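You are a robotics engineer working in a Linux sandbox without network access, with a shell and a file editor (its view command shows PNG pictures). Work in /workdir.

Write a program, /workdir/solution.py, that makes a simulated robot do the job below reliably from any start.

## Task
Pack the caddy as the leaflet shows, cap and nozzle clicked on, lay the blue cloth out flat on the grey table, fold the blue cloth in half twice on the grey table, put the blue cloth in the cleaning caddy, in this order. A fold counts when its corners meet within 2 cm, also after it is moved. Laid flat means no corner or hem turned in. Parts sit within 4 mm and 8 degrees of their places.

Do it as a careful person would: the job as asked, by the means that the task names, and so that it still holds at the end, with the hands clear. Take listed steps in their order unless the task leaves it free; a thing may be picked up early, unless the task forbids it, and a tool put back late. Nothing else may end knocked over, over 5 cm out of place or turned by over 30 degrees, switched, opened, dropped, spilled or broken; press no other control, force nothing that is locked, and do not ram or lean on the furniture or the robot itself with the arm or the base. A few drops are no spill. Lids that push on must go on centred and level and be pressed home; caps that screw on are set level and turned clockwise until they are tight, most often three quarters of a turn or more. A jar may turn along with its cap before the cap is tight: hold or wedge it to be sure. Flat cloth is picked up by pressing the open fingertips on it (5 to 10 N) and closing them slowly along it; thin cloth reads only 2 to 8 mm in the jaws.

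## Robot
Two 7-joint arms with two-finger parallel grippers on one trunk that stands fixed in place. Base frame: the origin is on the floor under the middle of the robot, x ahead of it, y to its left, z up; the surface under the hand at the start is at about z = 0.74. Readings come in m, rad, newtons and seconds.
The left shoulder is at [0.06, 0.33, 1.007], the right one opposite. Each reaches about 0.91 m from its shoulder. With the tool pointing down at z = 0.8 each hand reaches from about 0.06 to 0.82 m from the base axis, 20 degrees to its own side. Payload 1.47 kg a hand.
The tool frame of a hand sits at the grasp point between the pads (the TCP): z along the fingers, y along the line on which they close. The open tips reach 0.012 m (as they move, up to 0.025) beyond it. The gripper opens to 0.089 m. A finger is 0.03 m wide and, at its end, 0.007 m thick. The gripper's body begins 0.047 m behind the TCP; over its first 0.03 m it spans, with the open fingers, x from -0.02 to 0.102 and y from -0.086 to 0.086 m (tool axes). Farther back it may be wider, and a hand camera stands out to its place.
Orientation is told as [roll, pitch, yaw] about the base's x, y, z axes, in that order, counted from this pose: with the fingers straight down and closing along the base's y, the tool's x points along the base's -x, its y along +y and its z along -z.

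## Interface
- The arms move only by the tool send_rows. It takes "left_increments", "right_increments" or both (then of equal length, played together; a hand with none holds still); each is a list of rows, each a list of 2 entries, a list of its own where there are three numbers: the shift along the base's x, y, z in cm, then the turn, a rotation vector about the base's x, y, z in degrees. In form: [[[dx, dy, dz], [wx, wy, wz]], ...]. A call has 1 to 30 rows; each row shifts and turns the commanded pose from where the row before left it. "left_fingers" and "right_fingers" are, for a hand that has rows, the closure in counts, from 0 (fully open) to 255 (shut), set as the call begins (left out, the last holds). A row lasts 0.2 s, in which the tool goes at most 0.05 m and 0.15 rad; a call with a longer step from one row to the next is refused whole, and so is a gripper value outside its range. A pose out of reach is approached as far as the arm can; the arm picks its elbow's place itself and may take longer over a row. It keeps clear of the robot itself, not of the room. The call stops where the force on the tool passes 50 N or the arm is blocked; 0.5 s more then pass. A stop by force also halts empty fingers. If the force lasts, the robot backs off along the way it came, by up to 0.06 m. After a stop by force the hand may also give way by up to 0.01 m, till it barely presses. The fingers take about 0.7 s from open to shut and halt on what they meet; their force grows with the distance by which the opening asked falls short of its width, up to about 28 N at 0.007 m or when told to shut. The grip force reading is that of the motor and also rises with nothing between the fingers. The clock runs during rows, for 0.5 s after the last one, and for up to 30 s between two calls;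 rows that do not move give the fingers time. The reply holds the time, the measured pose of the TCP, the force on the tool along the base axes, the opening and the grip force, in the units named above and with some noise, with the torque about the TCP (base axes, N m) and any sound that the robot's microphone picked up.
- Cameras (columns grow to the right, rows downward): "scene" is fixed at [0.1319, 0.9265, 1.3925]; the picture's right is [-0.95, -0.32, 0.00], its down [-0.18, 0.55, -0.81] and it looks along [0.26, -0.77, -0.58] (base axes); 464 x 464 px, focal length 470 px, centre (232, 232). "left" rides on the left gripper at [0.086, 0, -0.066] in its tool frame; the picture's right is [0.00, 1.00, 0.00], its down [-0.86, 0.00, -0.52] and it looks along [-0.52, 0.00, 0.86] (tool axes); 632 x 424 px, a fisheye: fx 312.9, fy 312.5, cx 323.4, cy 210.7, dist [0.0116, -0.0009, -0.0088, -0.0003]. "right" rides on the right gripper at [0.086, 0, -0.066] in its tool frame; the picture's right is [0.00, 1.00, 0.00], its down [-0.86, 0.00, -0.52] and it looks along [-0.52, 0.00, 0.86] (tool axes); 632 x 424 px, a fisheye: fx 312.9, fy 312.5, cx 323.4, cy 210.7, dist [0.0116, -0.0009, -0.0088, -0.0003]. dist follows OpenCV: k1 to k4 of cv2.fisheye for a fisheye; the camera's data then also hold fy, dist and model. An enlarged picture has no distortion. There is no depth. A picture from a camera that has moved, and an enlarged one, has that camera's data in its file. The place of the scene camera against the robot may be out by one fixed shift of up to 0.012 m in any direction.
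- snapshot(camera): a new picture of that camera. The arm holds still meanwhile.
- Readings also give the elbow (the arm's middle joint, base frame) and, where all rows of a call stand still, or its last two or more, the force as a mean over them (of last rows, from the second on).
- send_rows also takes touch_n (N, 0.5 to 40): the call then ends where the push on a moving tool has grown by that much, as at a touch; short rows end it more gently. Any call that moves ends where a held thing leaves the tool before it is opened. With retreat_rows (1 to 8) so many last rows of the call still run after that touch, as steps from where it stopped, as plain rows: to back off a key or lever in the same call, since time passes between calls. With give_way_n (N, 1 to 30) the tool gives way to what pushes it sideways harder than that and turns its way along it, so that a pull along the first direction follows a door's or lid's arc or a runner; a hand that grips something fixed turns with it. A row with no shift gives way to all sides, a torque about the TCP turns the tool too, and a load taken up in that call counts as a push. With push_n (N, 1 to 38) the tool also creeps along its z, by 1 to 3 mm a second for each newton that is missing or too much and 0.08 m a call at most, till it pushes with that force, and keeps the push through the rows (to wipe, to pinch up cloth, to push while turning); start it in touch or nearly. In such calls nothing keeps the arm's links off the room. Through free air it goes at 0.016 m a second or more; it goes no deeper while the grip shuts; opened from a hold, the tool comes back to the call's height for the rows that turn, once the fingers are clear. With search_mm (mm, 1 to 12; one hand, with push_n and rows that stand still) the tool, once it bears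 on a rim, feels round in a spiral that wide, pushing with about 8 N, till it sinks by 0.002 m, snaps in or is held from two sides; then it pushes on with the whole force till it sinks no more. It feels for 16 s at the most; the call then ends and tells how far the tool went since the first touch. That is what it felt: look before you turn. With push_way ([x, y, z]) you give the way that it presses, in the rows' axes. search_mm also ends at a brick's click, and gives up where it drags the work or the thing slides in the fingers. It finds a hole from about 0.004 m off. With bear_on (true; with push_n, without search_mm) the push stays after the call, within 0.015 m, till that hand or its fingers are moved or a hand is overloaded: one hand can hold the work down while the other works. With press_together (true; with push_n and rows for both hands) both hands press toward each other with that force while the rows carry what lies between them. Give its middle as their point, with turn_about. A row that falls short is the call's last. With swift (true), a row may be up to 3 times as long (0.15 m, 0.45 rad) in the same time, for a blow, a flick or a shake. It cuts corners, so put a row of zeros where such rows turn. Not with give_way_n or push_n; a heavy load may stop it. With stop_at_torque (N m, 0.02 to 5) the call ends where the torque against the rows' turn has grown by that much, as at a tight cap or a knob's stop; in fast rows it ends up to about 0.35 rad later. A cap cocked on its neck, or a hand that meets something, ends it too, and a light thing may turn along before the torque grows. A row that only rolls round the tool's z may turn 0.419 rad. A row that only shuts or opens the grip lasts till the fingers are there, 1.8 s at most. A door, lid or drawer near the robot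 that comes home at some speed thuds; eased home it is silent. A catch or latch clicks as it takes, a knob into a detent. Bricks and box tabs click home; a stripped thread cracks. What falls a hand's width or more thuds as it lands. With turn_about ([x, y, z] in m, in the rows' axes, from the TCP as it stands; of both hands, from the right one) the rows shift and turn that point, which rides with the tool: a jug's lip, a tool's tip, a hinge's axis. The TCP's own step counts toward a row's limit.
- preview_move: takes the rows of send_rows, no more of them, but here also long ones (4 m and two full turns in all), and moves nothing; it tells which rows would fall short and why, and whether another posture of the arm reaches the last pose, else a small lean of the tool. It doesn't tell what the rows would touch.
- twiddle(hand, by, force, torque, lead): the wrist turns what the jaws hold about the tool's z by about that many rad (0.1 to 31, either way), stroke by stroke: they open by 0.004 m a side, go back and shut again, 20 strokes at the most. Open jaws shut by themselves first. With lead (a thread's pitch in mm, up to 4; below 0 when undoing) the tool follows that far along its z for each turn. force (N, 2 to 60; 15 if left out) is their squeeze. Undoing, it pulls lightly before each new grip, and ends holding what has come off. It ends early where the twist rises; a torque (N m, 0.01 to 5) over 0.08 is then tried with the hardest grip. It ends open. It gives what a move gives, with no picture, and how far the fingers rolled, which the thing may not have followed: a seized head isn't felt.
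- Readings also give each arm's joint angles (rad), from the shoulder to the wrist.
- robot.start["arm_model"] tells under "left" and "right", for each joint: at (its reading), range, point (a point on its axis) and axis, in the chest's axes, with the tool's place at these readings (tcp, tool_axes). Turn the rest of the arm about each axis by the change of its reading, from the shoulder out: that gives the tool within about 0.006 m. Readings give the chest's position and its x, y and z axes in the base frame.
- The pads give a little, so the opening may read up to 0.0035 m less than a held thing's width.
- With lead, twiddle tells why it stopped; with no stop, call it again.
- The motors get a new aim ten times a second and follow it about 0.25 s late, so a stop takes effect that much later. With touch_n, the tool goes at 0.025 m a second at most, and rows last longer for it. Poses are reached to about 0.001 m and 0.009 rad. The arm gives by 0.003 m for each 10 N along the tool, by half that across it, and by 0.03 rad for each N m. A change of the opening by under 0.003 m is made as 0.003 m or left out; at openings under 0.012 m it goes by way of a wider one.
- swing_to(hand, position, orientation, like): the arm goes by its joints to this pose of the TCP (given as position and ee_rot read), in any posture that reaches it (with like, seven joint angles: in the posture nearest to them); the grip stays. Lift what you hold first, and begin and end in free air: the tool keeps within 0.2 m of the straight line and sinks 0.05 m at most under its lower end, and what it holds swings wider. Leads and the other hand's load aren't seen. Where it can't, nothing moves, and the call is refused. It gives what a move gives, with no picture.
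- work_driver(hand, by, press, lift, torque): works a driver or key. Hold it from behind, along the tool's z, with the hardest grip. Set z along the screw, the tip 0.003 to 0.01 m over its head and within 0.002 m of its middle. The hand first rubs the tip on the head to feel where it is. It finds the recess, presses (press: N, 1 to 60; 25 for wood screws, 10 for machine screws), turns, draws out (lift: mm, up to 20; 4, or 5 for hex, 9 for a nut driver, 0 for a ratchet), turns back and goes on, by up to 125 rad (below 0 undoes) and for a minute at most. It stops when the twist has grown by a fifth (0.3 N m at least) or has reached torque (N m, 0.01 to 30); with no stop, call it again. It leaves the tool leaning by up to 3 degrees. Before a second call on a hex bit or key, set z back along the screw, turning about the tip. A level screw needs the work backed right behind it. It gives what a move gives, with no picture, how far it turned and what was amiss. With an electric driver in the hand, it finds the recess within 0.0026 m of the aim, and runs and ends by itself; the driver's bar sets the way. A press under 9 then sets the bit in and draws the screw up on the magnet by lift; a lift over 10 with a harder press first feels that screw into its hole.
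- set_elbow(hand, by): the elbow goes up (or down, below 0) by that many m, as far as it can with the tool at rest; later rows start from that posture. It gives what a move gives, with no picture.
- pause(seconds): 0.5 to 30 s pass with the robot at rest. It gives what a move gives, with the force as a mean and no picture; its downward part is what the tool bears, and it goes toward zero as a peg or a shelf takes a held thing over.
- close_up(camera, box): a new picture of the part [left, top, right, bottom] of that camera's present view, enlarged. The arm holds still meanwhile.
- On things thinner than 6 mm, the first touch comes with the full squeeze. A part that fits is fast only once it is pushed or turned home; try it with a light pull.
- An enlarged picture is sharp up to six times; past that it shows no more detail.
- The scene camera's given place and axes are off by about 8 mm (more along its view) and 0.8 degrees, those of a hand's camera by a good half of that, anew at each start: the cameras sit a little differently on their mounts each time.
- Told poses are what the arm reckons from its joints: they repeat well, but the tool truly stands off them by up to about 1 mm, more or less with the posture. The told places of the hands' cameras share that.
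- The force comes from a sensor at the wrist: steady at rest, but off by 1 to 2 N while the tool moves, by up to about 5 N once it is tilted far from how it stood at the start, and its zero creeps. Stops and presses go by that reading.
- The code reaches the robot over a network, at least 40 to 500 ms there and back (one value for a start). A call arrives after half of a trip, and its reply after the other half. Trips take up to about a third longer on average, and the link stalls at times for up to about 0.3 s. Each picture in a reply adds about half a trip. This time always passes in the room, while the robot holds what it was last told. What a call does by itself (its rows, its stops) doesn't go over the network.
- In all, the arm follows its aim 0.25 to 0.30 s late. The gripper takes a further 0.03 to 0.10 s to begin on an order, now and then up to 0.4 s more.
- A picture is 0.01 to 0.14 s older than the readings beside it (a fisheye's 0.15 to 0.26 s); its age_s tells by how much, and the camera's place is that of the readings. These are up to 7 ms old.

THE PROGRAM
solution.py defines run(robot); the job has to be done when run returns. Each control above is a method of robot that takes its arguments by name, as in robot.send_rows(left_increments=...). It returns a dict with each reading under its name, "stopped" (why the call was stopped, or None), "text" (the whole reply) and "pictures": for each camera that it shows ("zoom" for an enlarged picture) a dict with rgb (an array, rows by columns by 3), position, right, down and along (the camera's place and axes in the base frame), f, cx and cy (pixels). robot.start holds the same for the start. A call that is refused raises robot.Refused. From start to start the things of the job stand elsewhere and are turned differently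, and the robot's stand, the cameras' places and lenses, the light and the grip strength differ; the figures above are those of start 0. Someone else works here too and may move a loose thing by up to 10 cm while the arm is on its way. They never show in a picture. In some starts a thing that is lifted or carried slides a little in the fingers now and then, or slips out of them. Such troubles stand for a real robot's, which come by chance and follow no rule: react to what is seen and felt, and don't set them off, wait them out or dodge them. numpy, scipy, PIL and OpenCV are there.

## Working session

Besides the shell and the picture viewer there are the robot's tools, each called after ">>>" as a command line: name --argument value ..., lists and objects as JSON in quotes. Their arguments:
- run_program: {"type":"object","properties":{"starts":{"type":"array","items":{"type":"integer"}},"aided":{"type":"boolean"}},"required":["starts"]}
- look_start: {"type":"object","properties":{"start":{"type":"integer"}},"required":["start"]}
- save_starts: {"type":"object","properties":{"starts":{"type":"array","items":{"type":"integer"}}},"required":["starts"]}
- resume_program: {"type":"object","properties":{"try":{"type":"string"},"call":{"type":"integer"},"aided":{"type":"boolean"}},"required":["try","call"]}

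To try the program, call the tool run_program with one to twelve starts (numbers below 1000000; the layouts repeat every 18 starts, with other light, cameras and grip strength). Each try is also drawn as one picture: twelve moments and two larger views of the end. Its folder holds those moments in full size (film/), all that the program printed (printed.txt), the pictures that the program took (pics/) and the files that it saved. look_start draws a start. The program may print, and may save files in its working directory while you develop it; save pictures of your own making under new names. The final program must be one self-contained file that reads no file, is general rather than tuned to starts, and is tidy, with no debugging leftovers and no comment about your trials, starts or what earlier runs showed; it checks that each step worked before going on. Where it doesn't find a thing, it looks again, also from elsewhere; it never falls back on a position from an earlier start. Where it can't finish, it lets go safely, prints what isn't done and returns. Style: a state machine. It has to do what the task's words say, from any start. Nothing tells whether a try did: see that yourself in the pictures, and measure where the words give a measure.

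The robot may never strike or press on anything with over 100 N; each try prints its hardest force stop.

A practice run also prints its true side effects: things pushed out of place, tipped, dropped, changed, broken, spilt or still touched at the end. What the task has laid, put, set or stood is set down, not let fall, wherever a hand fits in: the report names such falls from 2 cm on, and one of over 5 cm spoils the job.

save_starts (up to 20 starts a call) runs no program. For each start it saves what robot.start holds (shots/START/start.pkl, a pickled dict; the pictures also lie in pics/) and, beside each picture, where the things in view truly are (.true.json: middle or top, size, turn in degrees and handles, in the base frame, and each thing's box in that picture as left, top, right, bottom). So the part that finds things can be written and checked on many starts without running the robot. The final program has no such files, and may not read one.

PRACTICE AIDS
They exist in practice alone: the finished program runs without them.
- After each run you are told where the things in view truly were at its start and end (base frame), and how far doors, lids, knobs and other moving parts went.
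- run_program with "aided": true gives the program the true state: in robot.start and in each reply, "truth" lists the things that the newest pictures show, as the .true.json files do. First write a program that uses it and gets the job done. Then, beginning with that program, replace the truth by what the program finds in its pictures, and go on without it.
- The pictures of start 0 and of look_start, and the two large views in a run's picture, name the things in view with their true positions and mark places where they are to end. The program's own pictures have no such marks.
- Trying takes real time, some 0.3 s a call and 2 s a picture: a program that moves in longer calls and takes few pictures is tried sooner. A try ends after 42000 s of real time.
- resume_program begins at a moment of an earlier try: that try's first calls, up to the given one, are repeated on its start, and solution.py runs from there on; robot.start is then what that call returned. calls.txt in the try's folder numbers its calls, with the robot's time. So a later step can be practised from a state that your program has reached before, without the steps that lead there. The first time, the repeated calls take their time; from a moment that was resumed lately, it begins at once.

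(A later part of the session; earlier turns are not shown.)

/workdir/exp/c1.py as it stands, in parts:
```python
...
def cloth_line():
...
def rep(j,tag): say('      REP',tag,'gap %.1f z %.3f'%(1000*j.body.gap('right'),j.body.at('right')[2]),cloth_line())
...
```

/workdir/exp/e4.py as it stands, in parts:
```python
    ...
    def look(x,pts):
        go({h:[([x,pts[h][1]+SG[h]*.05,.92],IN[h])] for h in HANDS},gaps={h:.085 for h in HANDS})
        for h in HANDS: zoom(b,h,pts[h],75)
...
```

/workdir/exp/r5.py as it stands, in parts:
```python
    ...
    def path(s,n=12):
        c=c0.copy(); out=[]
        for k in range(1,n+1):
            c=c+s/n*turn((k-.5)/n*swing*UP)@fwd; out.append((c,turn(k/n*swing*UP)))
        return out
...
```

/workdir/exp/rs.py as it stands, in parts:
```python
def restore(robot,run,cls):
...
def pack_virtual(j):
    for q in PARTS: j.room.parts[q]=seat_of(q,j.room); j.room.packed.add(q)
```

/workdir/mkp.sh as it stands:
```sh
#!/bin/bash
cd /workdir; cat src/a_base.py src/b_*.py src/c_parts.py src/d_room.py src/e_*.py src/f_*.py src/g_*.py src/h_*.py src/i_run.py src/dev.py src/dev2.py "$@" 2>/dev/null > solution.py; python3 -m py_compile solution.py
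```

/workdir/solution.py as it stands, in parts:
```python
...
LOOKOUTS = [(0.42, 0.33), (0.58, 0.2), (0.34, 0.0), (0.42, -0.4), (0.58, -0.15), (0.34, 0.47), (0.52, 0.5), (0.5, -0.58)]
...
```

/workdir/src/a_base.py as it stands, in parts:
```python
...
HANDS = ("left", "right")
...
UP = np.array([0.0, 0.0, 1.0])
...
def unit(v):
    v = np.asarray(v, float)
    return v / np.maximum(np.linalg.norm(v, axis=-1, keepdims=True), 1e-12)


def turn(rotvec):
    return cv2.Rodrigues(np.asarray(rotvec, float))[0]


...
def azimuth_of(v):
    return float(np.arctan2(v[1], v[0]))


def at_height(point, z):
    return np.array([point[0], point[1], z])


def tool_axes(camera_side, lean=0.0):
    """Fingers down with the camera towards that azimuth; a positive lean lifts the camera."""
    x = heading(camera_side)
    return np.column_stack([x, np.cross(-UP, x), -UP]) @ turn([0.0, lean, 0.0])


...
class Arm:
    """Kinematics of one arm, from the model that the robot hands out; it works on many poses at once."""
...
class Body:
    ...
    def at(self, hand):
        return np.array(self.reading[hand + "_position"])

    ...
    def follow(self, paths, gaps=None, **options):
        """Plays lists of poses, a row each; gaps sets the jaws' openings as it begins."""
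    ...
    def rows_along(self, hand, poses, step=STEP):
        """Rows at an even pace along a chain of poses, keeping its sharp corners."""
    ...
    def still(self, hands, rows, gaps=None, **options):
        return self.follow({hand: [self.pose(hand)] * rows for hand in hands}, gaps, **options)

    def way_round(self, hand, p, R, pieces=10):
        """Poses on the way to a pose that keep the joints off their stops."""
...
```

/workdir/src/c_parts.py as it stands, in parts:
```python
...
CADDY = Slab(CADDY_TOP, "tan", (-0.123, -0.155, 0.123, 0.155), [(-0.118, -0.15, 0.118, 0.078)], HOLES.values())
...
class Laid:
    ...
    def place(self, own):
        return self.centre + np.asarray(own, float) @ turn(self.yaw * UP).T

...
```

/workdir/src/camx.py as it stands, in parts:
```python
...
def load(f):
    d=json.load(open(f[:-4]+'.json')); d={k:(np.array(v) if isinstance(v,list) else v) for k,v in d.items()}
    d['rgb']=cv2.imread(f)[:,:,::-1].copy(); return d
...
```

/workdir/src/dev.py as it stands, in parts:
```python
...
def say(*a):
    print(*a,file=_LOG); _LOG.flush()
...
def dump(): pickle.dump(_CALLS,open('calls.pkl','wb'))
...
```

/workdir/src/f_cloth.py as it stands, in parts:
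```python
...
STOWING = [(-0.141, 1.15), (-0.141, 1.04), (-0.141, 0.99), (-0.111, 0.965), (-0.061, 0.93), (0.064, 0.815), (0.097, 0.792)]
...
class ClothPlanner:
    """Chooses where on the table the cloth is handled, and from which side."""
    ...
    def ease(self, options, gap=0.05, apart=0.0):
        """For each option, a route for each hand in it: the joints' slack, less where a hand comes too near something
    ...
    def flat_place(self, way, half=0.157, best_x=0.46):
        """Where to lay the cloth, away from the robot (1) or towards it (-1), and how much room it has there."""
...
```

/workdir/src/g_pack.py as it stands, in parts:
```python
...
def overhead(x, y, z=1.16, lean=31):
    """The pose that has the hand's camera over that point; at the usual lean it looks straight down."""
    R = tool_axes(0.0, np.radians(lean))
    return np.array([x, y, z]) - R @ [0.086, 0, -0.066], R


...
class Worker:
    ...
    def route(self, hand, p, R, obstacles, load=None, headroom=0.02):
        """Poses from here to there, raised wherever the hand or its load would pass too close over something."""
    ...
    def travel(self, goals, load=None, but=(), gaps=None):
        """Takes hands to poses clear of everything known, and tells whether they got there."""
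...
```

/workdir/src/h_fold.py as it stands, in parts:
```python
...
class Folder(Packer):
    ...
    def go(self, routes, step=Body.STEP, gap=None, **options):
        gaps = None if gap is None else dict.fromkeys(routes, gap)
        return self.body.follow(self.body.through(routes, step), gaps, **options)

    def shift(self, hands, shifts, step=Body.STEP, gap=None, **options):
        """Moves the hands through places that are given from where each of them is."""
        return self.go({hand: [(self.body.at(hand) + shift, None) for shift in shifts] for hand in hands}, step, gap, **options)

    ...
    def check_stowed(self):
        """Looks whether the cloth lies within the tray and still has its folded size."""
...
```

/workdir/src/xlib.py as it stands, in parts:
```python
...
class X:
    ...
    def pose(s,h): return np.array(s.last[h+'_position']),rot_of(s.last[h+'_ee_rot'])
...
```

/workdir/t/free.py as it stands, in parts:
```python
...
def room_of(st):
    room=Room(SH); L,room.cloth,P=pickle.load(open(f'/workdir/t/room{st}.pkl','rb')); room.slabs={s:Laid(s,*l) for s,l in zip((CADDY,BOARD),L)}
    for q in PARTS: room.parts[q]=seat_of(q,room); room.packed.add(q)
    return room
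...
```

View /workdir/runs/034_start0/film.png

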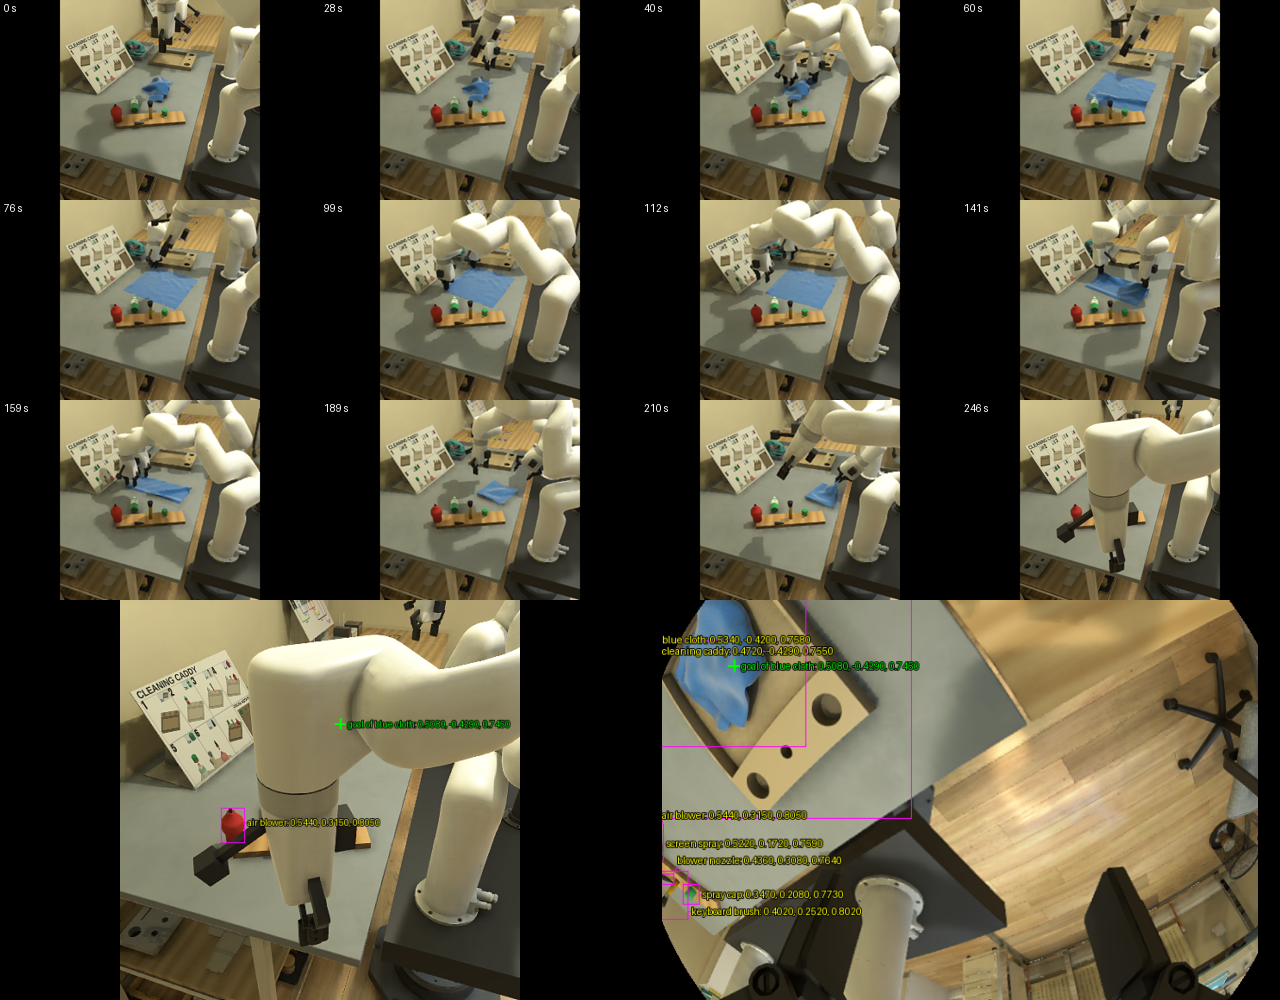

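```bash
cd /workdir && cat exp/rs.py; cat > t/mv.py <<'EOF'
import pickle,sys,numpy as np
np.set_printoptions(precision=3,suppress=True,linewidth=200)
for run in sys.argv[1:]:
    C=pickle.load(open(f'runs/{run}/calls.pkl','rb')); last={}
    print('==',run)
    for n,name,k,r,_ in C:
        for t in r.get('truth',[]):
            if t['name'] in('parts board','cleaning caddy') and 'centre' in t:
                c=np.array(t['centre'][:2]+[t['yaw']/1000]); o=last.get(t['name'])
                if o is not None and np.abs(c-o).max()>.0025: print('#%d'%n,name,t['name'],o,'->',c,'L',r.get('left_position'),'R',r.get('right_position'),(r.get('stopped') or '')[:50])
                if o is None or np.abs(c-o).max()>.0025: last[t['name']]=c
EOF
python t/mv.py 034_start8 034_start13 034_start4 034_start14 034_start1; sed -n '/WIDEN_GAP/,+6p' runs/034_start4/log.txt | cut -c1-200 | head -20;  sed -n '/WIDEN_GAP/,+6p' runs/034_start14/log.txt | cut -c1-200 | head -8
```

```text
def restore(robot,run,cls):
    d='/workdir/runs/%s/'%run; V=pickle.load(open(d+'views.pkl','rb')); calls=pickle.load(open(d+'calls.pkl','rb'))
    if 'arm_model' not in robot.start: robot.start['arm_model']=pickle.load(open('/workdir/shots/0/start.pkl','rb'))['arm_model']
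    robot.start.setdefault('pictures',{})['scene']=robot.snapshot(camera='scene')['pictures']['scene']
    j=cls(robot); _LAST[0]=robot.start
    for n,h,tool,gap,m,g,T in V: j.cameras.mounts[h],j.cameras.greys[h]=m,g
    for h in HANDS: j.cameras.lenses[h]=View(j.cameras.picture(h),j.body.pose(h),j.cameras.mounts[h],j.cameras.greys[h])
    for c in calls:
        for slab,name in((CADDY,'cleaning caddy'),(BOARD,'parts board')):
            t=truth(name,c[3]) if c[3].get('truth') else None
            if t and slab not in j.room.slabs: j.room.lay(Laid(slab,at_height(t['centre'],slab.top),np.radians(t['yaw'])))
    j.cloth_centre=at_height(truth('blue cloth')['centre'],TABLE); j.room.cloth_top=TABLE+.03; j.t0=j.body.reading['time_s']
    return j
def pack_virtual(j):
    for q in PARTS: j.room.parts[q]=seat_of(q,j.room); j.room.packed.add(q)
== 034_start8
#17 send_rows parts board [ 0.392  0.246 -0.106] -> [ 0.398  0.282 -0.094] L [0.4986, 0.2212, 0.7726] R [0.2504, -0.64, 1.0201] 
#25 send_rows parts board [ 0.398  0.282 -0.094] -> [ 0.396  0.318 -0.082] L [0.506, 0.2791, 0.7729] R [0.2503, -0.6396, 1.0195] 
#54 send_rows cleaning caddy [ 0.445 -0.357 -0.143] -> [ 0.414 -0.395 -0.14 ] L [0.397, 0.1499, 1.0467] R [0.5069, -0.2776, 0.7679] 
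== 034_start13
#17 send_rows parts board [ 0.382  0.275 -0.084] -> [ 0.383  0.312 -0.096] L [0.2717, 0.2695, 0.7722] R [0.25, -0.6407, 1.0199] 
#25 send_rows parts board [ 0.383  0.312 -0.096] -> [ 0.382  0.349 -0.084] L [0.4936, 0.3062, 0.7725] R [0.25, -0.6397, 1.02] 
== 034_start4
== 034_start14
== 034_start1
#105 send_rows cleaning caddy [ 0.453 -0.323 -0.135] -> [ 0.451 -0.32  -0.135] L [0.3804, 0.3301, 1.0592] R [0.4028, -0.1622, 0.8726] 
#13 t=23 real=132 WIDEN_GAP gaps 88.8 88.8 apart 301 open 0.26 top 73 C [[447, 132, 1], [374, 61, 1], [345, -113, 1], [520, 69, 2]]
   #16 send_rows STOP stopped in row 3 (left hand): the force on the tool changed by as much as was asked; the commanded pose now li
#17 t=38 real=197 FIND_CORNERS gaps 0.0 88.8 apart 1011 open 0.26 top 73 C [[447, 132, 1], [374, 61, 1], [345, -113, 1], [520, 69, 2]]
      slab tan True [ 0.4357 -0.2873  0.7689] 151 0.99
      slab wood True [0.3943 0.3996 0.758 ] 86 0.85
#20 t=44 real=227 WIDEN_GAP gaps 88.8 88.8 apart 299 open 0.26 top 73 C [[447, 132, 1], [374, 61, 1], [345, -113, 1], [520, 69, 2]]
   #23 send_rows STOP stopped in row 3 (left hand): the force on the tool changed by as much as was asked; the commanded pose now li
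#13 t=27 real=149 WIDEN_GAP gaps 88.8 88.8 apart 301 open 0.29 top 64 C [[431, 231, 1], [339, 173, 1], [301, 52, 1], [519, 174, 4]]
   #16 send_rows STOP stopped in row 4 (left hand): the force on the tool changed by as much as was asked; the commanded pose now li
#17 t=45 real=224 FIND_CORNERS gaps 0.0 88.8 apart 985 open 0.29 top 64 C [[431, 231, 1], [339, 173, 1], [301, 52, 1], [519, 174, 4]]
      slab tan True [ 0.4572 -0.3029  0.7689] 121 0.97
      slab wood True [0.4216 0.372  0.758 ] 83 0.80
#20 t=51 real=259 WIDEN_GAP gaps 88.8 88.8 apart 300 open 0.29 top 64 C [[431, 231, 1], [339, 173, 1], [301, 52, 1], [519, 174, 4]]
   #23 send_rows STOP stopped in row 4 (left hand): the force on the tool changed by as much as was asked; the commanded pose now li
```

```bash
cd /workdir && cat t/free.py | head -30; cat t/ld.py | head -30; ls t | tr '\n' ' '
```

```text
exec(open('/workdir/t/ld.py').read())
SH=np.array([[.06,.33,1],[.06,-.33,1]])
def truths(s):
    T={}
    for f in glob.glob(f'/workdir/shots/{s}/pics/*.true.json'):
        d=json.load(open(f)); d=d if isinstance(d,list) else d.get('things',d)
        for t in d:
            if isinstance(t,dict) and 'centre' in t: T[t['name']]=t
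    return T
def room_of(st):
    room=Room(SH); L,room.cloth,P=pickle.load(open(f'/workdir/t/room{st}.pkl','rb')); room.slabs={s:Laid(s,*l) for s,l in zip((CADDY,BOARD),L)}
    for q in PARTS: room.parts[q]=seat_of(q,room); room.packed.add(q)
    return room
if __name__=='__main__':
  ims=[]
  for st in range(18):
    room=room_of(st); T=truths(st); im=np.zeros(GRID.shape[:2],np.float32)
    if st==0: print([(n,t['centre'],t['size'],t['yaw']) for n,t in T.items() if 'size' in t and n not in PN])
    for s,l in room.slabs.items(): paint(im,l.place(s.outline),1)
    for n,t in T.items():
        if 'size' in t and n not in PN and n not in('cleaning caddy','parts board') and t['centre'][2]>.74 and t['centre'][0]>.55 and max(t['size'][:2])<.7:
            paint(im,Laid(None,np.array(t['centre']),np.radians(t['yaw'])).place(Slab.corners(-t['size'][0]/2,-t['size'][1]/2,t['size'][0]/2,t['size'][1]/2)),1)
    im[GRID[...,0]<.2]=1; im[GRID[...,0]>.8]=1; D_=CELL*cv2.distanceTransform(np.uint8(im==0),cv2.DIST_L2,5)
    sq=box_points((-.175,.175),(-.175,.175),(0,0),.025); sq=sq[np.abs(sq).max(1)>.17]; out=[]
    cs=np.array([(x,y,0) for x in np.arange(.38,.58,.005) for y in np.arange(-.2,.25,.005)])
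    for yaw in range(-40,50,10):
        cl=look_up(D_,cs[:,None]+sq@turn(np.radians(yaw)*UP).T).min(1); k=(np.minimum(cl,.04)-.02*np.linalg.norm(cs-[.45,0,0],axis=1)).argmax(); out.append((min(cl[k],.04)-.0001*abs(yaw),cl[k],yaw,cs[k]))
    b=max(out,key=lambda o:o[0]); z=out[4]; print(st,'yaw0 cl %.0f at %s | best yaw %d cl %.0f at %s'%(1000*z[1],z[3][:2].round(2),b[2],1000*b[1],b[3][:2].round(2)))
    v=np.uint8(np.dstack([200-im*120]*3)); 
    for q in PARTS: cv2.circle(v,tuple(np.int32(to_cells(room.parts[q].centre))),8,(0,0,255),-1)
import sys,glob,json,pickle,os,time
for _f in sorted(glob.glob('/workdir/src/[a-f]_*.py')):
    if 'old' not in _f: exec(compile(open(_f).read(),_f,'exec'))
np.set_printoptions(precision=4,suppress=True,linewidth=200)
def shots(run):
    calls=[]; last=None
    for c in pickle.load(open(f'/workdir/runs/{run}/calls.pkl','rb')):
        if 'left_position' in c[3]: last=c[3]
        if c[1] in('snapshot','close_up'): calls.append((c[0],c[1],c[2],{**(last or {}),**c[3]}))
    files=[f for f in sorted(glob.glob(f'/workdir/runs/{run}/pics/*.png'),key=lambda f:int(os.path.basename(f).split('_')[0])) if not os.path.basename(f).startswith('000_')]
    out=[]
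    for c,f in zip(calls,files):
        d=json.load(open(f[:-4]+'.json')); d['rgb']=cv2.imread(f)[:,:,::-1].copy(); h=c[2]['camera']; r=c[3]
        pose=None if h=='scene' else (np.array(r[h+'_position']),Rotation.from_euler('xyz',r[h+'_ee_rot']).as_matrix()@TOOL_DOWN)
        out.append(dict(pic=d,hand=h,pose=pose,file=f,reading=r,n=c[0],args=c[2]))
    return out
def sample(img,px):
    px=np.asarray(px,np.float32); sh=px.shape[:-1]; p=px.reshape(-1,sh[-1],2)
    return cv2.remap(img,p[...,0],p[...,1],cv2.INTER_LINEAR,borderMode=cv2.BORDER_REPLICATE).reshape(sh+img.shape[2:])
CAM=np.array([.0864,0,-.066])
def corrected(s,m):
    v=View(s['pic']); R=s['pose'][1]; v.origin=v.origin+R@m[:3]; v.axes=v.axes@turn(R@m[3:6]).T
    if len(m)>6: v.focal=v.focal*(1+m[6])
    return v

def calibrated(run,cache={}):
    S=shots(run); out={}
    for h in HANDS:
        own=[s for s in S if s['hand']==h]; grey=table_grey(View(own[0]['pic']))
        m0=rough_mount(View(own[0]['pic'],own[0]['pose'],grey=grey)); m,met=fine_mount([s['pic'] for s in own[3:5]],own[3]['pose'],m0,grey); out[h]=(m0,m,met,grey)
a_base_v1.txt c1.pkl c10.pkl c11.pkl c12.pkl c14.pkl c16.pkl c2.pkl c4.pkl c5.pkl c6.pkl c8.pkl c9.pkl c_parts_v1.txt cal1.py col.py e1.py e2.py e31.py e32.py e33.py e34.py e35.py e36.py ed.py fin1.py fin2.py free.py h1.py h2.py h3.py h4.py h5.py h6.py h7.py h8.py h9.py j7.py jq.py k1.py k2.py k3.py lay.py ld.py mkroom.py mv.py o1.py o2.py o3.py o4.py ov.py pl.py pl2.py pl3.py prof.py pv.py q1.py q2.py q3.py q4.py q5.py q6.py q7.py q8.py q9.py room0.pkl room1.pkl room10.pkl room11.pkl room12.pkl room13.pkl room14.pkl room15.pkl room16.pkl room17.pkl room2.pkl room3.pkl room4.pkl room5.pkl room6.pkl room7.pkl room8.pkl room9.pkl sim.py tp.py vs.py vw.py x.py 
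```

```bash
cd /workdir && cat > t/st1.py <<'EOF'
__name__='x'; exec(open('/workdir/t/free.py').read())
class B: pass
b=B(); S=pickle.load(open('/workdir/shots/0/start.pkl','rb')); b.arms={h:Arm(S,h) for h in HANDS}
for st in range(18):
    room=room_of(st); pl=ClothPlanner(b,room); caddy=room.slabs[CADDY]; tray=caddy.place([0,-.045,0]); opts=[]; tags=[]
    for across,tilt in product((1,-1),np.radians([40,33,22,10,0])):
        camera=1
        way=unit(caddy.place([across,-1,0])-caddy.centre); R=tool_axes(azimuth_of(way)+camera*np.pi/2,tilt)
        aside,trailing=.02*unit(tray-caddy.centre),turn(np.radians(20)*np.cross(UP,way))@R
        start=tray-.016*camera*np.cross(UP,way)
        opts.append({'right':[(at_height(start+a*way+aside*(a<0),z),R if a<0 else trailing) for a,z in STOWING]}); tags.append(int(np.degrees(azimuth_of(way))))
    e=pl.ease(opts,.03)
    hem,r=pl.flat_place(1)
    print(st,'way',tags[0],e[:5].round(2),'way',tags[5],e[5:].round(2),'| flat room %.0f'%(1000*r),hem.middle[:2],int(np.degrees(azimuth_of(hem.out))))
EOF
python t/st1.py
```

```text
0 way 44 [-1.   -0.5  -0.5   0.17  0.2 ] way -45 [0.3 0.3 0.3 0.3 0.3] | flat room 34 [ 0.46 -0.04] 6
1 way 179 [-0.5  -0.08  0.04  0.07 -1.  ] way 89 [-0.5 -0.5 -0.5 -0.5 -0.5] | flat room 32 [0.46  0.085] 0
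2 way 113 [-0.5 -0.5 -0.5 -0.5 -0.5] way 23 [-0.5 -0.5  0.3  0.3  0.3] | flat room 35 [0.46  0.045] 6
3 way 81 [-0.5 -0.5 -0.5 -0.5 -0.5] way -8 [0.3 0.3 0.3 0.3 0.3] | flat room 39 [ 0.46 -0.02] -12
4 way 106 [-0.5 -0.5 -0.5 -0.5 -0.5] way 16 [0.3 0.3 0.3 0.3 0.3] | flat room 38 [0.46 0.12] 0
5 way -20 [0.3 0.3 0.3 0.3 0.3] way -110 [-0.5  0.3  0.3  0.3  0.3] | flat room 35 [0.46  0.055] 0
6 way 154 [-0.5  -0.5  -0.05  0.05  0.16] way 64 [-0.5 -0.5 -0.5 -0.5 -0.5] | flat room 39 [0.46 0.  ] 0
7 way -9 [-0.5 -0.5 -0.5  0.3  0.3] way -99 [0.3 0.3 0.3 0.3 0.3] | flat room 56 [0.46 0.  ] 0
8 way 172 [-0.5  -0.5   0.01  0.08 -1.  ] way 82 [-0.5 -0.5 -0.5 -0.5 -0.5] | flat room -9 [0.45 0.  ] 0
9 way 30 [-0.5 -0.5 -0.5 -0.5 -0.5] way -59 [0.3 0.3 0.3 0.3 0.3] | flat room 56 [0.46 0.  ] 0
10 way -41 [0.3 0.3 0.3 0.3 0.3] way -131 [-0.5  0.3  0.3  0.3  0.3] | flat room 43 [0.46 0.  ] 0
11 way -71 [0.21 0.28 0.3  0.3  0.3 ] way -161 [-0.5   0.03  0.06  0.28  0.3 ] | flat room 56 [0.46 0.  ] 0
12 way 1 [0.3 0.3 0.3 0.3 0.3] way -88 [0.3 0.3 0.3 0.3 0.3] | flat room 53 [0.46 0.  ] 0
13 way 73 [-0.5 -0.5 -0.5 -0.5 -0.5] way -16 [0.3 0.3 0.3 0.3 0.3] | flat room 30 [0.45  0.035] 6
14 way 75 [-1.   -1.   -0.03 -0.03 -0.02] way -14 [0.3 0.3 0.3 0.3 0.3] | flat room 38 [0.46  0.095] 0
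15 way -126 [-1.    0.23  0.21  0.28  0.3 ] way 143 [-0.5  -0.5  -0.5   0.01  0.04] | flat room 35 [ 0.46  -0.015] 0
16 way -6 [-0.5  0.3  0.3  0.3  0.3] way -96 [0.3 0.3 0.3 0.3 0.3] | flat room 56 [0.46 0.  ] 0
17 way 48 [-1.   -0.    0.    0.01  0.03] way -41 [0.3 0.3 0.3 0.3 0.3] | flat room 47 [0.46 0.  ] 0
```

```bash
cd /workdir && sed -n 72,86p runs/034_start7/calls.txt; cat t/vs.py; cat > exp/s1.py <<'EOF'
def route_for(j,across,camera,tilt,stations=STOWING,trail=20,shift=.016):
    caddy=j.room.slabs[CADDY]; tray=caddy.place([0,-.045,0])
    way=unit(caddy.place([across,-1,0])-caddy.centre); R=tool_axes(azimuth_of(way)+camera*np.pi/2,np.radians(tilt))
    aside,trailing=.02*unit(tray-caddy.centre),turn(np.radians(trail)*np.cross(UP,way))@R
    start=tray-shift*camera*np.cross(UP,way)
    return [(at_height(start+a*way+aside*(a<0),z),R if a<0 else trailing) for a,z in stations],way
def peek(j,tag,r=.2):
    j.cameras.look('left',j.body.at('right')*[1,1,0]+np.array([[0,0,.745],[0,0,j.body.at('right')[2]+.02],[.13,0,.8],[-.13,0,.8]]),.02); rep(j,tag+' #%d'%_N[0])
def stow_test(j,route,way,looks=(0,2,4)):
    p,R=j.body.pose('right'); c=j.room.slabs[CADDY].centre
    j.travel({'left':(np.array([.42,.22,1.03]),tool_axes(-np.pi/2,np.radians(85)))})
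    j.go({"right": [(p + [0.035, 0, 0.06], R), (p + [0.085, 0, 0.23], tool_axes(-np.pi / 2))]}, 0.03); peek(j,'lifted')
    j.go({"right": [(at_height(j.body.at("right"), route[0][0][2]), None)]}, 0.03)
    j.body.follow({"right": j.body.rows_along("right", j.body.way_round("right", *route[0]), 0.035)})
    j.travel({'left':(np.array([.47,c[1]+.36,1.0]),tool_axes(-np.pi/2,np.radians(85)))}); done=0
    for k in looks:
        j.go({'right':route[done:k+1]},.025); done=k+1; peek(j,'st%d'%k)
    j.go({'right':route[done:]},.025); peek(j,'end')
    j.shift(["right"], [0.012 * way + 0.004 * UP, 0.03 * way + 0.03 * UP, 0.03 * way + 0.08 * UP], 0.015, 0.035); peek(j,'let go')
    j.travel({'left':overhead(.42,.3)}); j.check_stowed(); rep(j,'checked #%d'%_N[0])
EOF
cat > exp/s1a.py <<'EOF'
def experiment(robot):
    j=restore(robot,'034_start7',Folder); pack_virtual(j)
    try: stow_test(j,*route_for(j,1,-1,33))
    finally: pickle.dump(_VIEWS,open('views.pkl','wb'))
EOF
./mkp.sh exp/c1.py exp/rs.py exp/s1.py exp/s1a.py
```

```text
72 166.4 s send_rows
73 168.4 s send_rows
74 170.8 s send_rows
75 171.2 s close_up
76 175.2 s send_rows
77 178.2 s send_rows
78 179.7 s send_rows
79 186.7 s send_rows
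80 191.7 s send_rows
81 193.0 s send_rows
82 198.5 s send_rows
83 201.1 s send_rows
84 207.7 s send_rows
85 208.1 s close_up
86 212.2 s send_rows
exec(open('/workdir/t/ld.py').read())
# vs.py cols size run:n,n ...
cols,size=int(sys.argv[1]),int(sys.argv[2]); ims=[]
for a in sys.argv[3:]:
    run,ns=a.split(':'); V=views(run); keys=sorted(V)
    for n in ns.split(','):
        n=int(n); n=keys[n] if n<0 else n
        if n not in V: print('no',n,keys); continue
        v,T=V[n]; im=plain(v,size); k=size/max(v.size)
        for i,c in enumerate(T.get('blue cloth',{}).get('own_corners',[])):
            q=v.pixels(c)*k; cv2.circle(im,(int(q[0]),int(q[1])),2,(0,0,255),-1); cv2.putText(im,str(i),(int(q[0])+3,int(q[1])-3),0,.4,(0,255,255))
        ims.append(label(im,run[4:].replace('start','')+':%d'%n))
tile(ims,cols)
```

>>> resume_program --try "034_start7" --call 75 --aided true

```text
start 7: the program ran to its end; ended at 227 s after 23 calls; force stops 0; side effects: none; picture: runs/035_start7/film.png
truly, at the start (base frame, m): cleaning caddy middle [0.426, -0.499, 0.755], turned 35.0 degrees; screen spray middle [0.435, 0.359, 0.811], turned 170.0 degrees; keyboard brush middle [0.53, 0.314, 0.802], turned -101.0 degrees; air blower middle [0.678, 0.253, 0.805], turned 65.0 degrees; spray cap middle [0.376, 0.33, 0.773], turned -13.0 degrees; blower nozzle middle [0.601, 0.265, 0.764], turned 72.0 degrees; blue cloth middle [0.484, -0.026, 0.759], its own corners [[0.514, 0.082, 0.741], [0.456, -0.024, 0.741], [0.409, -0.156, 0.741], [0.592, 0.017, 0.744]], 27% lying open; grey table top [0.595, -0.085, 0.74], turned 90.0 degrees; cleaning caddy top [0.447, -0.529, 0.745], turned 35.0 degrees; parts board middle [0.53, 0.314, 0.753], turned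 -101.0 degrees; teal t-shirt middle [0.813, -0.485, 0.776], its own corners (two of the hem, then the upper outer ends) [[0.734, -0.49, 0.745], [0.806, -0.482, 0.745], [0.863, -0.584, 0.745], [0.758, -0.409, 0.745]], the middle of its top edge [0.897, -0.508, 0.749], 20% lying open; returns basket middle [0.81, -0.495, 0.76], turned -90.0 degrees
truly, at the end (base frame, m): cleaning caddy middle [0.426, -0.499, 0.755], turned 35.0 degrees; screen spray middle [0.435, 0.359, 0.811], turned 170.0 degrees; keyboard brush middle [0.53, 0.314, 0.802], turned -101.0 degrees; air blower middle [0.678, 0.253, 0.805], turned 65.0 degrees; spray cap middle [0.376, 0.33, 0.773], turned -13.0 degrees; blower nozzle middle [0.601, 0.265, 0.764], turned 72.0 degrees; blue cloth middle [0.469, -0.544, 0.753], its own corners [[0.575, -0.544, 0.781], [0.578, -0.543, 0.774], [0.583, -0.541, 0.774], [0.558, -0.551, 0.777]], 25% lying open; grey table top [0.595, -0.085, 0.74], turned 90.0 degrees; cleaning caddy top [0.447, -0.529, 0.745], turned 35.0 degrees; parts board middle [0.53, 0.314, 0.753], turned -101.0 degrees; blue plug middle [0.482, -0.879, 0.746], turned 0.0 degrees
```

```bash
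cd /workdir && cat runs/035_start7/log.txt | cut -c1-200; ls runs/035_start7/pics | tr '\n' ' '; grep -n "def views" -A22 t/ld.py; grep -n "def plain\|def tile\|def label" -A5 t/ld.py
```

```text
      REP lifted #5 gap 4.0 z 1.067 open 0.09 top 332 SPREAD xy 7 3d 15 [[-1, -2, 12], [1, 3, 11], [2, 3, 14], [-2, -4, 0]] at [ 314    7 1059]
      REP st0 #11 gap 4.0 z 1.149 open 0.09 top 413 SPREAD xy 4 3d 14 [[-1, 1, 12], [1, 1, 11], [2, 0, 14], [-2, -3, 0]] at [ 326 -509 1140]
      REP st2 #13 gap 4.0 z 0.990 open 0.09 top 255 SPREAD xy 4 3d 15 [[-1, 1, 12], [1, 1, 11], [2, 0, 15], [-2, -3, 0]] at [ 328 -510  980]
      REP st4 #15 gap 4.0 z 0.931 open 0.11 top 195 SPREAD xy 4 3d 14 [[0, 1, 12], [1, 1, 11], [2, 0, 14], [-2, -2, 0]] at [ 406 -524  921]
      REP end #17 gap 4.0 z 0.791 open 0.24 top 55 SPREAD xy 7 3d 14 [[1, 1, 11], [1, 1, 9], [3, 0, 12], [-4, -2, 0]] at [ 549 -534  783]
      REP let go #19 gap 35.2 z 0.872 open 0.25 top 41 SPREAD xy 26 3d 27 [[1, 1, 7], [4, 2, 0], [9, 4, 0], [-15, -6, 3]] at [ 574 -545  774]
      REP checked #22 gap 88.7 z 1.008 open 0.25 top 41 SPREAD xy 26 3d 27 [[1, 1, 7], [4, 2, 0], [9, 4, 0], [-15, -6, 3]] at [ 574 -545  774]
098_zoom.json 098_zoom.png 099_scene.json 099_scene.png 100_left.json 100_left.png 101_right.json 101_right.png 105_zoom.json 105_zoom.png 112_zoom.json 112_zoom.png 114_zoom.json 114_zoom.png 117_zoom.json 117_zoom.png 119_zoom.json 119_zoom.png 121_zoom.json 121_zoom.png 125_zoom.json 125_zoom.png 55:def views(run):
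56-    """call number -> (View, truth dict)"""
57-    V=pickle.load(open(f'/workdir/runs/{run}/views.pkl','rb')); S={s['n']:s for s in shots(run)}; out={}
58-    for n,h,tool,gap,m,g,T in V:
59-        v=View(S[n]['pic'],tool,m,g,gap); v.file=S[n]['file']; v.hand=h; out[n]=(v,{t['name']:t for t in (T or []) if 'centre' in t})
60-    return out
61-def plain(v,size=400):
62-    im=np.uint8(np.clip(v.rgb*140,0,255))[:,:,::-1].copy(); k=size/max(im.shape[:2]); im=cv2.resize(im,None,fx=k,fy=k,interpolation=cv2.INTER_AREA)
63-    return cv2.copyMakeBorder(im,0,size-im.shape[0],0,size-im.shape[1],cv2.BORDER_CONSTANT)
64-def label(im,t): cv2.putText(im,str(t),(3,14),0,.5,(0,0,0),3); cv2.putText(im,str(t),(3,14),0,.5,(255,255,255),1); return im
53:def tile(ims,cols,f='/workdir/v/a.png'):
54-    ims=ims+[0*ims[0]]*(-len(ims)%cols); cv2.imwrite(f,np.vstack([np.hstack(ims[i:i+cols]) for i in range(0,len(ims),cols)]))
55-def views(run):
56-    """call number -> (View, truth dict)"""
57-    V=pickle.load(open(f'/workdir/runs/{run}/views.pkl','rb')); S={s['n']:s for s in shots(run)}; out={}
58-    for n,h,tool,gap,m,g,T in V:
--
61:def plain(v,size=400):
62-    im=np.uint8(np.clip(v.rgb*140,0,255))[:,:,::-1].copy(); k=size/max(im.shape[:2]); im=cv2.resize(im,None,fx=k,fy=k,interpolation=cv2.INTER_AREA)
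63-    return cv2.copyMakeBorder(im,0,size-im.shape[0],0,size-im.shape[1],cv2.BORDER_CONSTANT)
64:def label(im,t): cv2.putText(im,str(t),(3,14),0,.5,(0,0,0),3); cv2.putText(im,str(t),(3,14),0,.5,(255,255,255),1); return im
```

```bash
cd /workdir && cat > t/tl.py <<'EOF'
import sys,glob,cv2,numpy as np,os
# tl.py cols size run:skip[:end] ... : tiles the last zoom pictures of runs
cols,size=int(sys.argv[1]),int(sys.argv[2]); ims=[]
for a in sys.argv[3:]:
    run,n=a.split(':'); fs=sorted(glob.glob(f'/workdir/runs/{run}/pics/*.png'),key=lambda f:int(os.path.basename(f).split('_')[0]))
    for f in [fs[int(k)] for k in n.split(',')] if ',' in n else fs[-int(n):]:
        im=cv2.imread(f); k=size/max(im.shape[:2]); im=cv2.resize(im,None,fx=k,fy=k,interpolation=cv2.INTER_AREA); im=cv2.copyMakeBorder(im,0,size-im.shape[0],0,size-im.shape[1],0)
        cv2.putText(im,run[:3]+' '+os.path.basename(f)[:3],(3,14),0,.5,(255,255,255),1); ims.append(im)
ims+=[0*ims[0]]*(-len(ims)%cols); cv2.imwrite('/workdir/v/a.png',np.vstack([np.hstack(ims[i:i+cols]) for i in range(0,len(ims),cols)]))
EOF
python t/tl.py 4 360 035_start7:7
```

```text
(no output)
```

View /workdir/v/a.png

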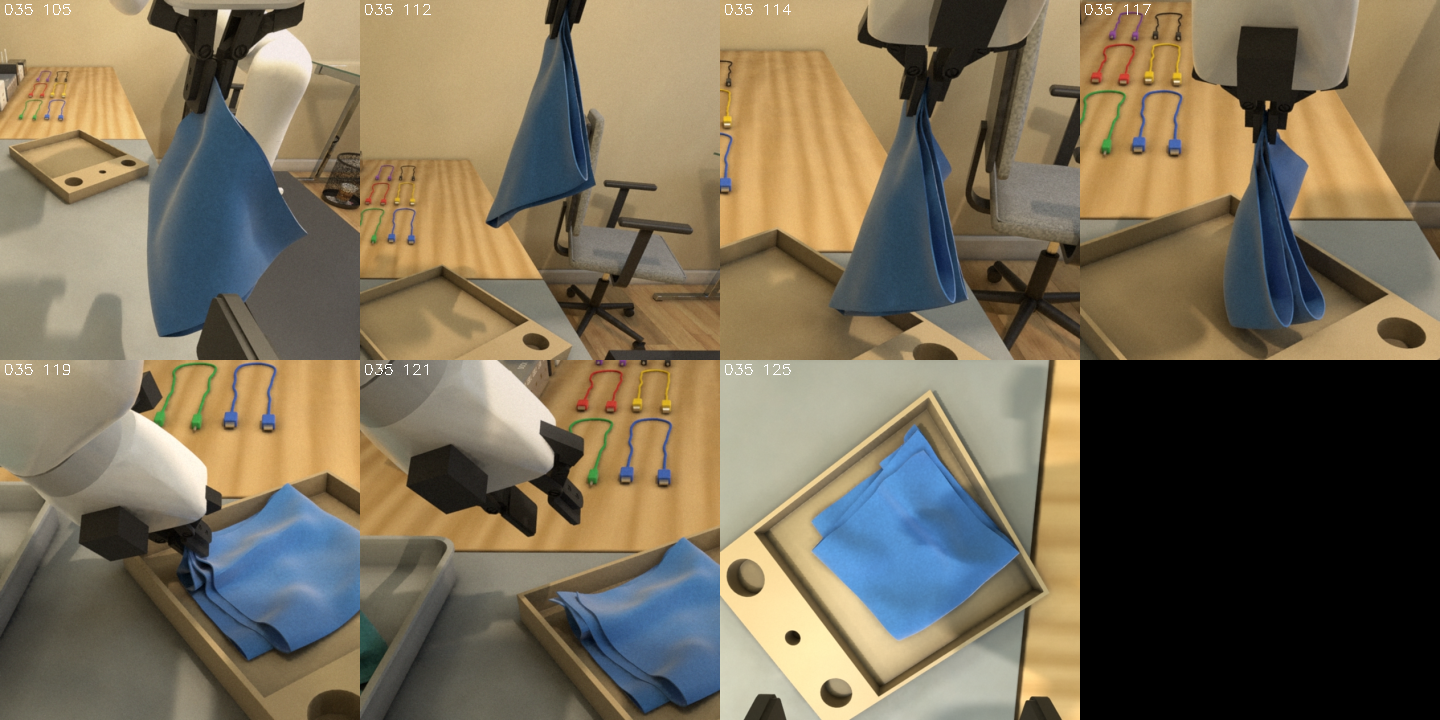

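```bash
cd /workdir && python - <<'EOF'
s=open('exp/s1.py').read()
s=s[:s.index('def stow_test')]+'''def stow_test(j,route,way,looks=()):
    p,R=j.body.pose('right'); c=j.room.slabs[CADDY].centre
    j.go({"right": [(p + [0.035, 0, 0.06], R), (p + [0.085, 0, 0.23], tool_axes(-np.pi / 2))]}, 0.03)
    j.go({"right": [(at_height(j.body.at("right"), route[0][0][2]), None)]}, 0.03)
    j.body.follow({"right": j.body.rows_along("right", j.body.way_round("right", *route[0]), 0.035)})
    j.body.still(['right'],2); j.go({'right':route},.025); rep(j,'end')
    j.shift(["right"], [0.012 * way + 0.004 * UP, 0.03 * way + 0.03 * UP, 0.03 * way + 0.08 * UP], 0.015, 0.035)
    try: j.check_stowed()
    except GiveUp as e: say(e)
    rep(j,'checked #%d'%_N[0]); print(cloth_line())
'''
open('exp/s1.py','w').write(s)
EOF
sed -i 's/route_for(j,1,-1,33)/route_for(j,-1,1,10,trail=0)/' exp/s1a.py; ./mkp.sh exp/c1.py exp/rs.py exp/s1.py exp/s1a.py
cat > t/st2.py <<'EOF'
__name__='x'; exec(open('/workdir/t/free.py').read())
class B: pass
b=B(); S=pickle.load(open('/workdir/shots/0/start.pkl','rb')); b.arms={h:Arm(S,h) for h in HANDS}
for st in (1,2,6,8,15):
    room=room_of(st); pl=ClothPlanner(b,room); caddy=room.slabs[CADDY]; tray=caddy.place([0,-.045,0])
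    for across in (1,-1):
      for trail,twist in product((20,0),(0,-20,20)):
        opts=[]
        for tilt in np.radians([33,22,10,0]):
            camera=1
            way=unit(caddy.place([across,-1,0])-caddy.centre); R=tool_axes(azimuth_of(way)+camera*np.pi/2+np.radians(twist),tilt)
            aside,trailing=.02*unit(tray-caddy.centre),turn(np.radians(trail)*np.cross(UP,way))@R
            start=tray-.016*camera*np.cross(UP,way)
            opts.append({'right':[(at_height(start+a*way+aside*(a<0),z),R if a<0 else trailing) for a,z in STOWING]})
        e=pl.ease(opts,.03)
        if e.max()>.1: print(st,'way',int(np.degrees(azimuth_of(way))),'trail',trail,'twist',twist,e.round(2))
EOF
python t/st2.py
```

```text
1 way 179 trail 20 twist 20 [-0.04  0.12  0.06 -1.  ]
1 way 179 trail 0 twist 0 [0.3  0.3  0.25 0.2 ]
1 way 179 trail 0 twist -20 [ 0.29  0.3  -0.5   0.2 ]
1 way 179 trail 0 twist 20 [0.3  0.25 0.21 0.2 ]
2 way 113 trail 0 twist 20 [-1.    0.12  0.3   0.3 ]
2 way 23 trail 20 twist 0 [-0.5  0.3  0.3  0.3]
2 way 23 trail 20 twist -20 [0.3 0.3 0.3 0.3]
2 way 23 trail 20 twist 20 [-0.5  0.3  0.3  0.3]
2 way 23 trail 0 twist 0 [0.3 0.3 0.3 0.3]
2 way 23 trail 0 twist -20 [0.3 0.3 0.3 0.3]
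2 way 23 trail 0 twist 20 [0.3 0.3 0.3 0.3]
6 way 154 trail 20 twist 0 [-0.5  -0.05  0.05  0.16]
6 way 154 trail 20 twist 20 [-0.05  0.06  0.22  0.16]
6 way 154 trail 0 twist 0 [ 0.3  0.3 -0.5  0.3]
6 way 154 trail 0 twist -20 [-1.    0.07 -0.5   0.3 ]
6 way 154 trail 0 twist 20 [0.3 0.3 0.3 0.3]
6 way 64 trail 20 twist -20 [0.13 0.14 0.18 0.22]
6 way 64 trail 0 twist -20 [0.13 0.14 0.18 0.22]
8 way 172 trail 20 twist 20 [-0.05  0.11  0.07 -1.  ]
8 way 172 trail 0 twist 0 [ 0.3   0.3  -0.5   0.21]
8 way 172 trail 0 twist -20 [ 0.25  0.3  -0.5   0.21]
8 way 172 trail 0 twist 20 [0.3  0.27 0.22 0.21]
15 way -126 trail 20 twist 0 [0.23 0.21 0.28 0.3 ]
15 way -126 trail 20 twist -20 [-1.    0.16  0.27  0.3 ]
15 way -126 trail 20 twist 20 [0.13 0.23 0.3  0.3 ]
15 way -126 trail 0 twist 0 [-1.   -1.    0.22  0.3 ]
15 way -126 trail 0 twist -20 [ 0.21  0.19 -0.5   0.3 ]
15 way -126 trail 0 twist 20 [0.03 0.11 0.23 0.3 ]
15 way 143 trail 20 twist 20 [-0.5   0.02  0.12  0.04]
15 way 143 trail 0 twist 0 [0.3  0.3  0.3  0.21]
15 way 143 trail 0 twist -20 [0.2  0.28 0.3  0.21]
15 way 143 trail 0 twist 20 [0.3  0.3  0.25 0.21]
```

>>> resume_program --try "034_start7" --call 75 --aided true

```text
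start 7: the program ran to its end; ended at 194 s after 14 calls; force stops 0; side effects: none; picture: runs/036_start7/film.png
truly, at the start (base frame, m): cleaning caddy middle [0.426, -0.499, 0.755], turned 35.0 degrees; screen spray middle [0.435, 0.359, 0.811], turned 170.0 degrees; keyboard brush middle [0.53, 0.314, 0.802], turned -101.0 degrees; air blower middle [0.678, 0.253, 0.805], turned 65.0 degrees; spray cap middle [0.376, 0.33, 0.773], turned -13.0 degrees; blower nozzle middle [0.601, 0.265, 0.764], turned 72.0 degrees; blue cloth middle [0.484, -0.026, 0.759], its own corners [[0.514, 0.082, 0.741], [0.456, -0.024, 0.741], [0.409, -0.156, 0.741], [0.592, 0.017, 0.744]], 27% lying open; grey table top [0.595, -0.085, 0.74], turned 90.0 degrees; cleaning caddy top [0.447, -0.529, 0.745], turned 35.0 degrees; parts board middle [0.53, 0.314, 0.753], turned -101.0 degrees; teal t-shirt middle [0.813, -0.485, 0.776], its own corners (two of the hem, then the upper outer ends) [[0.734, -0.49, 0.745], [0.806, -0.482, 0.745], [0.863, -0.584, 0.745], [0.758, -0.409, 0.745]], the middle of its top edge [0.897, -0.508, 0.749], 20% lying open; returns basket middle [0.81, -0.495, 0.76], turned -90.0 degrees
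truly, at the end (base frame, m): cleaning caddy middle [0.426, -0.499, 0.755], turned 35.0 degrees; screen spray middle [0.435, 0.359, 0.811], turned 170.0 degrees; keyboard brush middle [0.53, 0.314, 0.802], turned -101.0 degrees; air blower middle [0.678, 0.253, 0.805], turned 65.0 degrees; spray cap middle [0.376, 0.33, 0.773], turned -13.0 degrees; blower nozzle middle [0.601, 0.265, 0.764], turned 72.0 degrees; blue cloth middle [0.307, -0.144, 0.749], its own corners [[0.27, -0.251, 0.741], [0.269, -0.238, 0.745], [0.268, -0.239, 0.747], [0.295, -0.247, 0.741]], 20% lying open; grey table top [0.595, -0.085, 0.74], turned 90.0 degrees; cleaning caddy top [0.447, -0.529, 0.745], turned 35.0 degrees; parts board middle [0.53, 0.314, 0.753], turned -101.0 degrees; blue plug middle [0.482, -0.879, 0.746], turned 0.0 degrees
open 0.20 top 34 SPREAD xy 28 3d 28 [[-6, -7, 0], [-7, 6, 4], [-8, 5, 6], [19, -3, 0]] at [ 276 -244  741]
```

```bash
cd /workdir; cat runs/036_start7/log.txt | cut -c1-250; cat > t/tr.py <<'EOF'
import pickle,sys,numpy as np
np.set_printoptions(precision=3,suppress=True,linewidth=220)
C=pickle.load(open(f'runs/{sys.argv[1]}/calls.pkl','rb')); a,b=int(sys.argv[2]),int(sys.argv[3]); h=sys.argv[4] if len(sys.argv)>4 else 'right'
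for n,name,k,r,_ in C:
    if a<=n<=b and h+'_position' in r:
        t=[t for t in r.get('truth',[]) if t['name']=='blue cloth']
        print(n,name,len(k.get(h+'_increments',[])),'t%.0f'%r['time_s'],np.array(r[h+'_position']),np.degrees(r[h+'_ee_rot']).round(),'gap %.1f'%(1000*r[h+'_finger_gap']),np.round(1000*np.array(t[0]['own_corners'])).astype(int).tolist() if t else '',(r.get('stopped') or '')[:70])
EOF
python t/tr.py 036_start7 1 14
```

```text
   #3 send_rows TEXT right hand out of reach, approached as far as the arm can: row 7 (row 7: the arm would meet the other arm; short by 0.025 m and 0.087 rad)
   #4 send_rows TEXT right hand out of reach, approached as far as the arm can: row 1 (row 1: the arm would meet the other arm; short by 0.025 m and 0.0 rad)
   #5 send_rows TEXT right hand out of reach, approached as far as the arm can: row 1 (row 1: the arm would meet the other arm; short by 0.015 m and 0.122 rad)
   #6 send_rows TEXT right hand out of reach, approached as far as the arm can: row 1 (row 1: the arm would meet the other arm; short by 0.01 m and 0.105 rad)
   #8 send_rows TEXT right hand out of reach, approached as far as the arm can: row 5 (row 5: joint 1, 7 at its end (1 is at the shoulder); short by 0.02 m and 0.052 rad)
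   #9 send_rows TEXT right hand out of reach, approached as far as the arm can: row 4 (row 4: joint 2, 7 at its end (1 is at the shoulder); short by 0.012 m and 0.0 rad)
      REP end gap 4.0 z 0.980 open 0.10 top 246 SPREAD xy 9 3d 17 [[-1, -2, 12], [-1, 3, 11], [-2, 4, 15], [3, -5, 0]] at [ 314 -137  971]
      change_posture right [ 0.3887 -0.529   1.0203] [-0.613 -0.539 -0.026  2.48   0.236  0.93  -0.752]
the cloth doesn't lie within the caddy's tray
      REP checked #13 gap 88.7 z 1.009 open 0.20 top 34 SPREAD xy 28 3d 28 [[-6, -7, 0], [-7, 6, 4], [-8, 5, 6], [19, -3, 0]] at [ 276 -244  741]
3 send_rows 9 t176 [0.29  0.004 0.987] [-18.   0.  90.] gap 4.0 [[288, 5, 990], [289, 10, 989], [289, 10, 993], [291, 3, 977]] 
4 send_rows 6 t177 [0.29  0.004 0.989] [-18.  -0.  90.] gap 4.0 [[288, 5, 992], [289, 10, 991], [289, 10, 995], [291, 3, 980]] 
5 send_rows 30 t178 [0.29  0.004 0.989] [-18.  -0.  90.] gap 4.0 [[288, 5, 992], [289, 10, 991], [289, 10, 995], [291, 3, 980]] 
6 send_rows 10 t179 [0.29  0.003 0.99 ] [-18.  -0.  90.] gap 4.0 [[289, 5, 993], [290, 9, 992], [290, 10, 996], [292, 2, 980]] 
7 send_rows 2 t181 [0.29  0.003 0.99 ] [-18.  -0.  90.] gap 4.0 [[288, 5, 993], [290, 9, 992], [290, 10, 996], [292, 2, 980]] 
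8 send_rows 30 t183 [ 0.328 -0.083  1.022] [-15.   4. 106.] gap 4.0 [[326, -82, 1025], [325, -77, 1025], [325, -77, 1028], [329, -85, 1014]] 
9 send_rows 12 t184 [ 0.315 -0.14   0.98 ] [-15.   4. 106.] gap 4.0 [[313, -139, 983], [313, -134, 982], [312, -133, 986], [316, -142, 971]] 
10 send_rows 8 t187 [ 0.31  -0.17   1.061] [-15.   4. 106.] gap 35.2 [[270, -251, 741], [269, -238, 745], [268, -239, 747], [295, -247, 741]] 
11 swing_to 0 t192 [ 0.389 -0.529  1.02 ] [  0.  20. 180.] gap 35.2 [[270, -251, 741], [269, -238, 745], [268, -239, 747], [295, -247, 741]] 
12 send_rows 3 t193 [ 0.388 -0.528  1.009] [   0.   20. -180.] gap 88.7 [[270, -251, 741], [269, -238, 745], [268, -239, 747], [295, -247, 741]] 
```

```bash
cd /workdir && python - <<'EOF'
s=open('exp/s1.py').read()
s=s.replace("c=j.room.slabs[CADDY].centre\n    j.go(","c=j.room.slabs[CADDY].centre; j.travel({'left':overhead(*LOOKOUTS[0])})\n    j.go(")
open('exp/s1.py','w').write(s)
EOF
./mkp.sh exp/c1.py exp/rs.py exp/s1.py exp/s1a.py; tail -18 solution.py | head -4
```

```text
    start=tray-shift*camera*np.cross(UP,way)
    return [(at_height(start+a*way+aside*(a<0),z),R if a<0 else trailing) for a,z in stations],way
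def peek(j,tag,r=.2):
    j.cameras.look('left',j.body.at('right')*[1,1,0]+np.array([[0,0,.745],[0,0,j.body.at('right')[2]+.02],[.13,0,.8],[-.13,0,.8]]),.02); rep(j,tag+' #%d'%_N[0])
```

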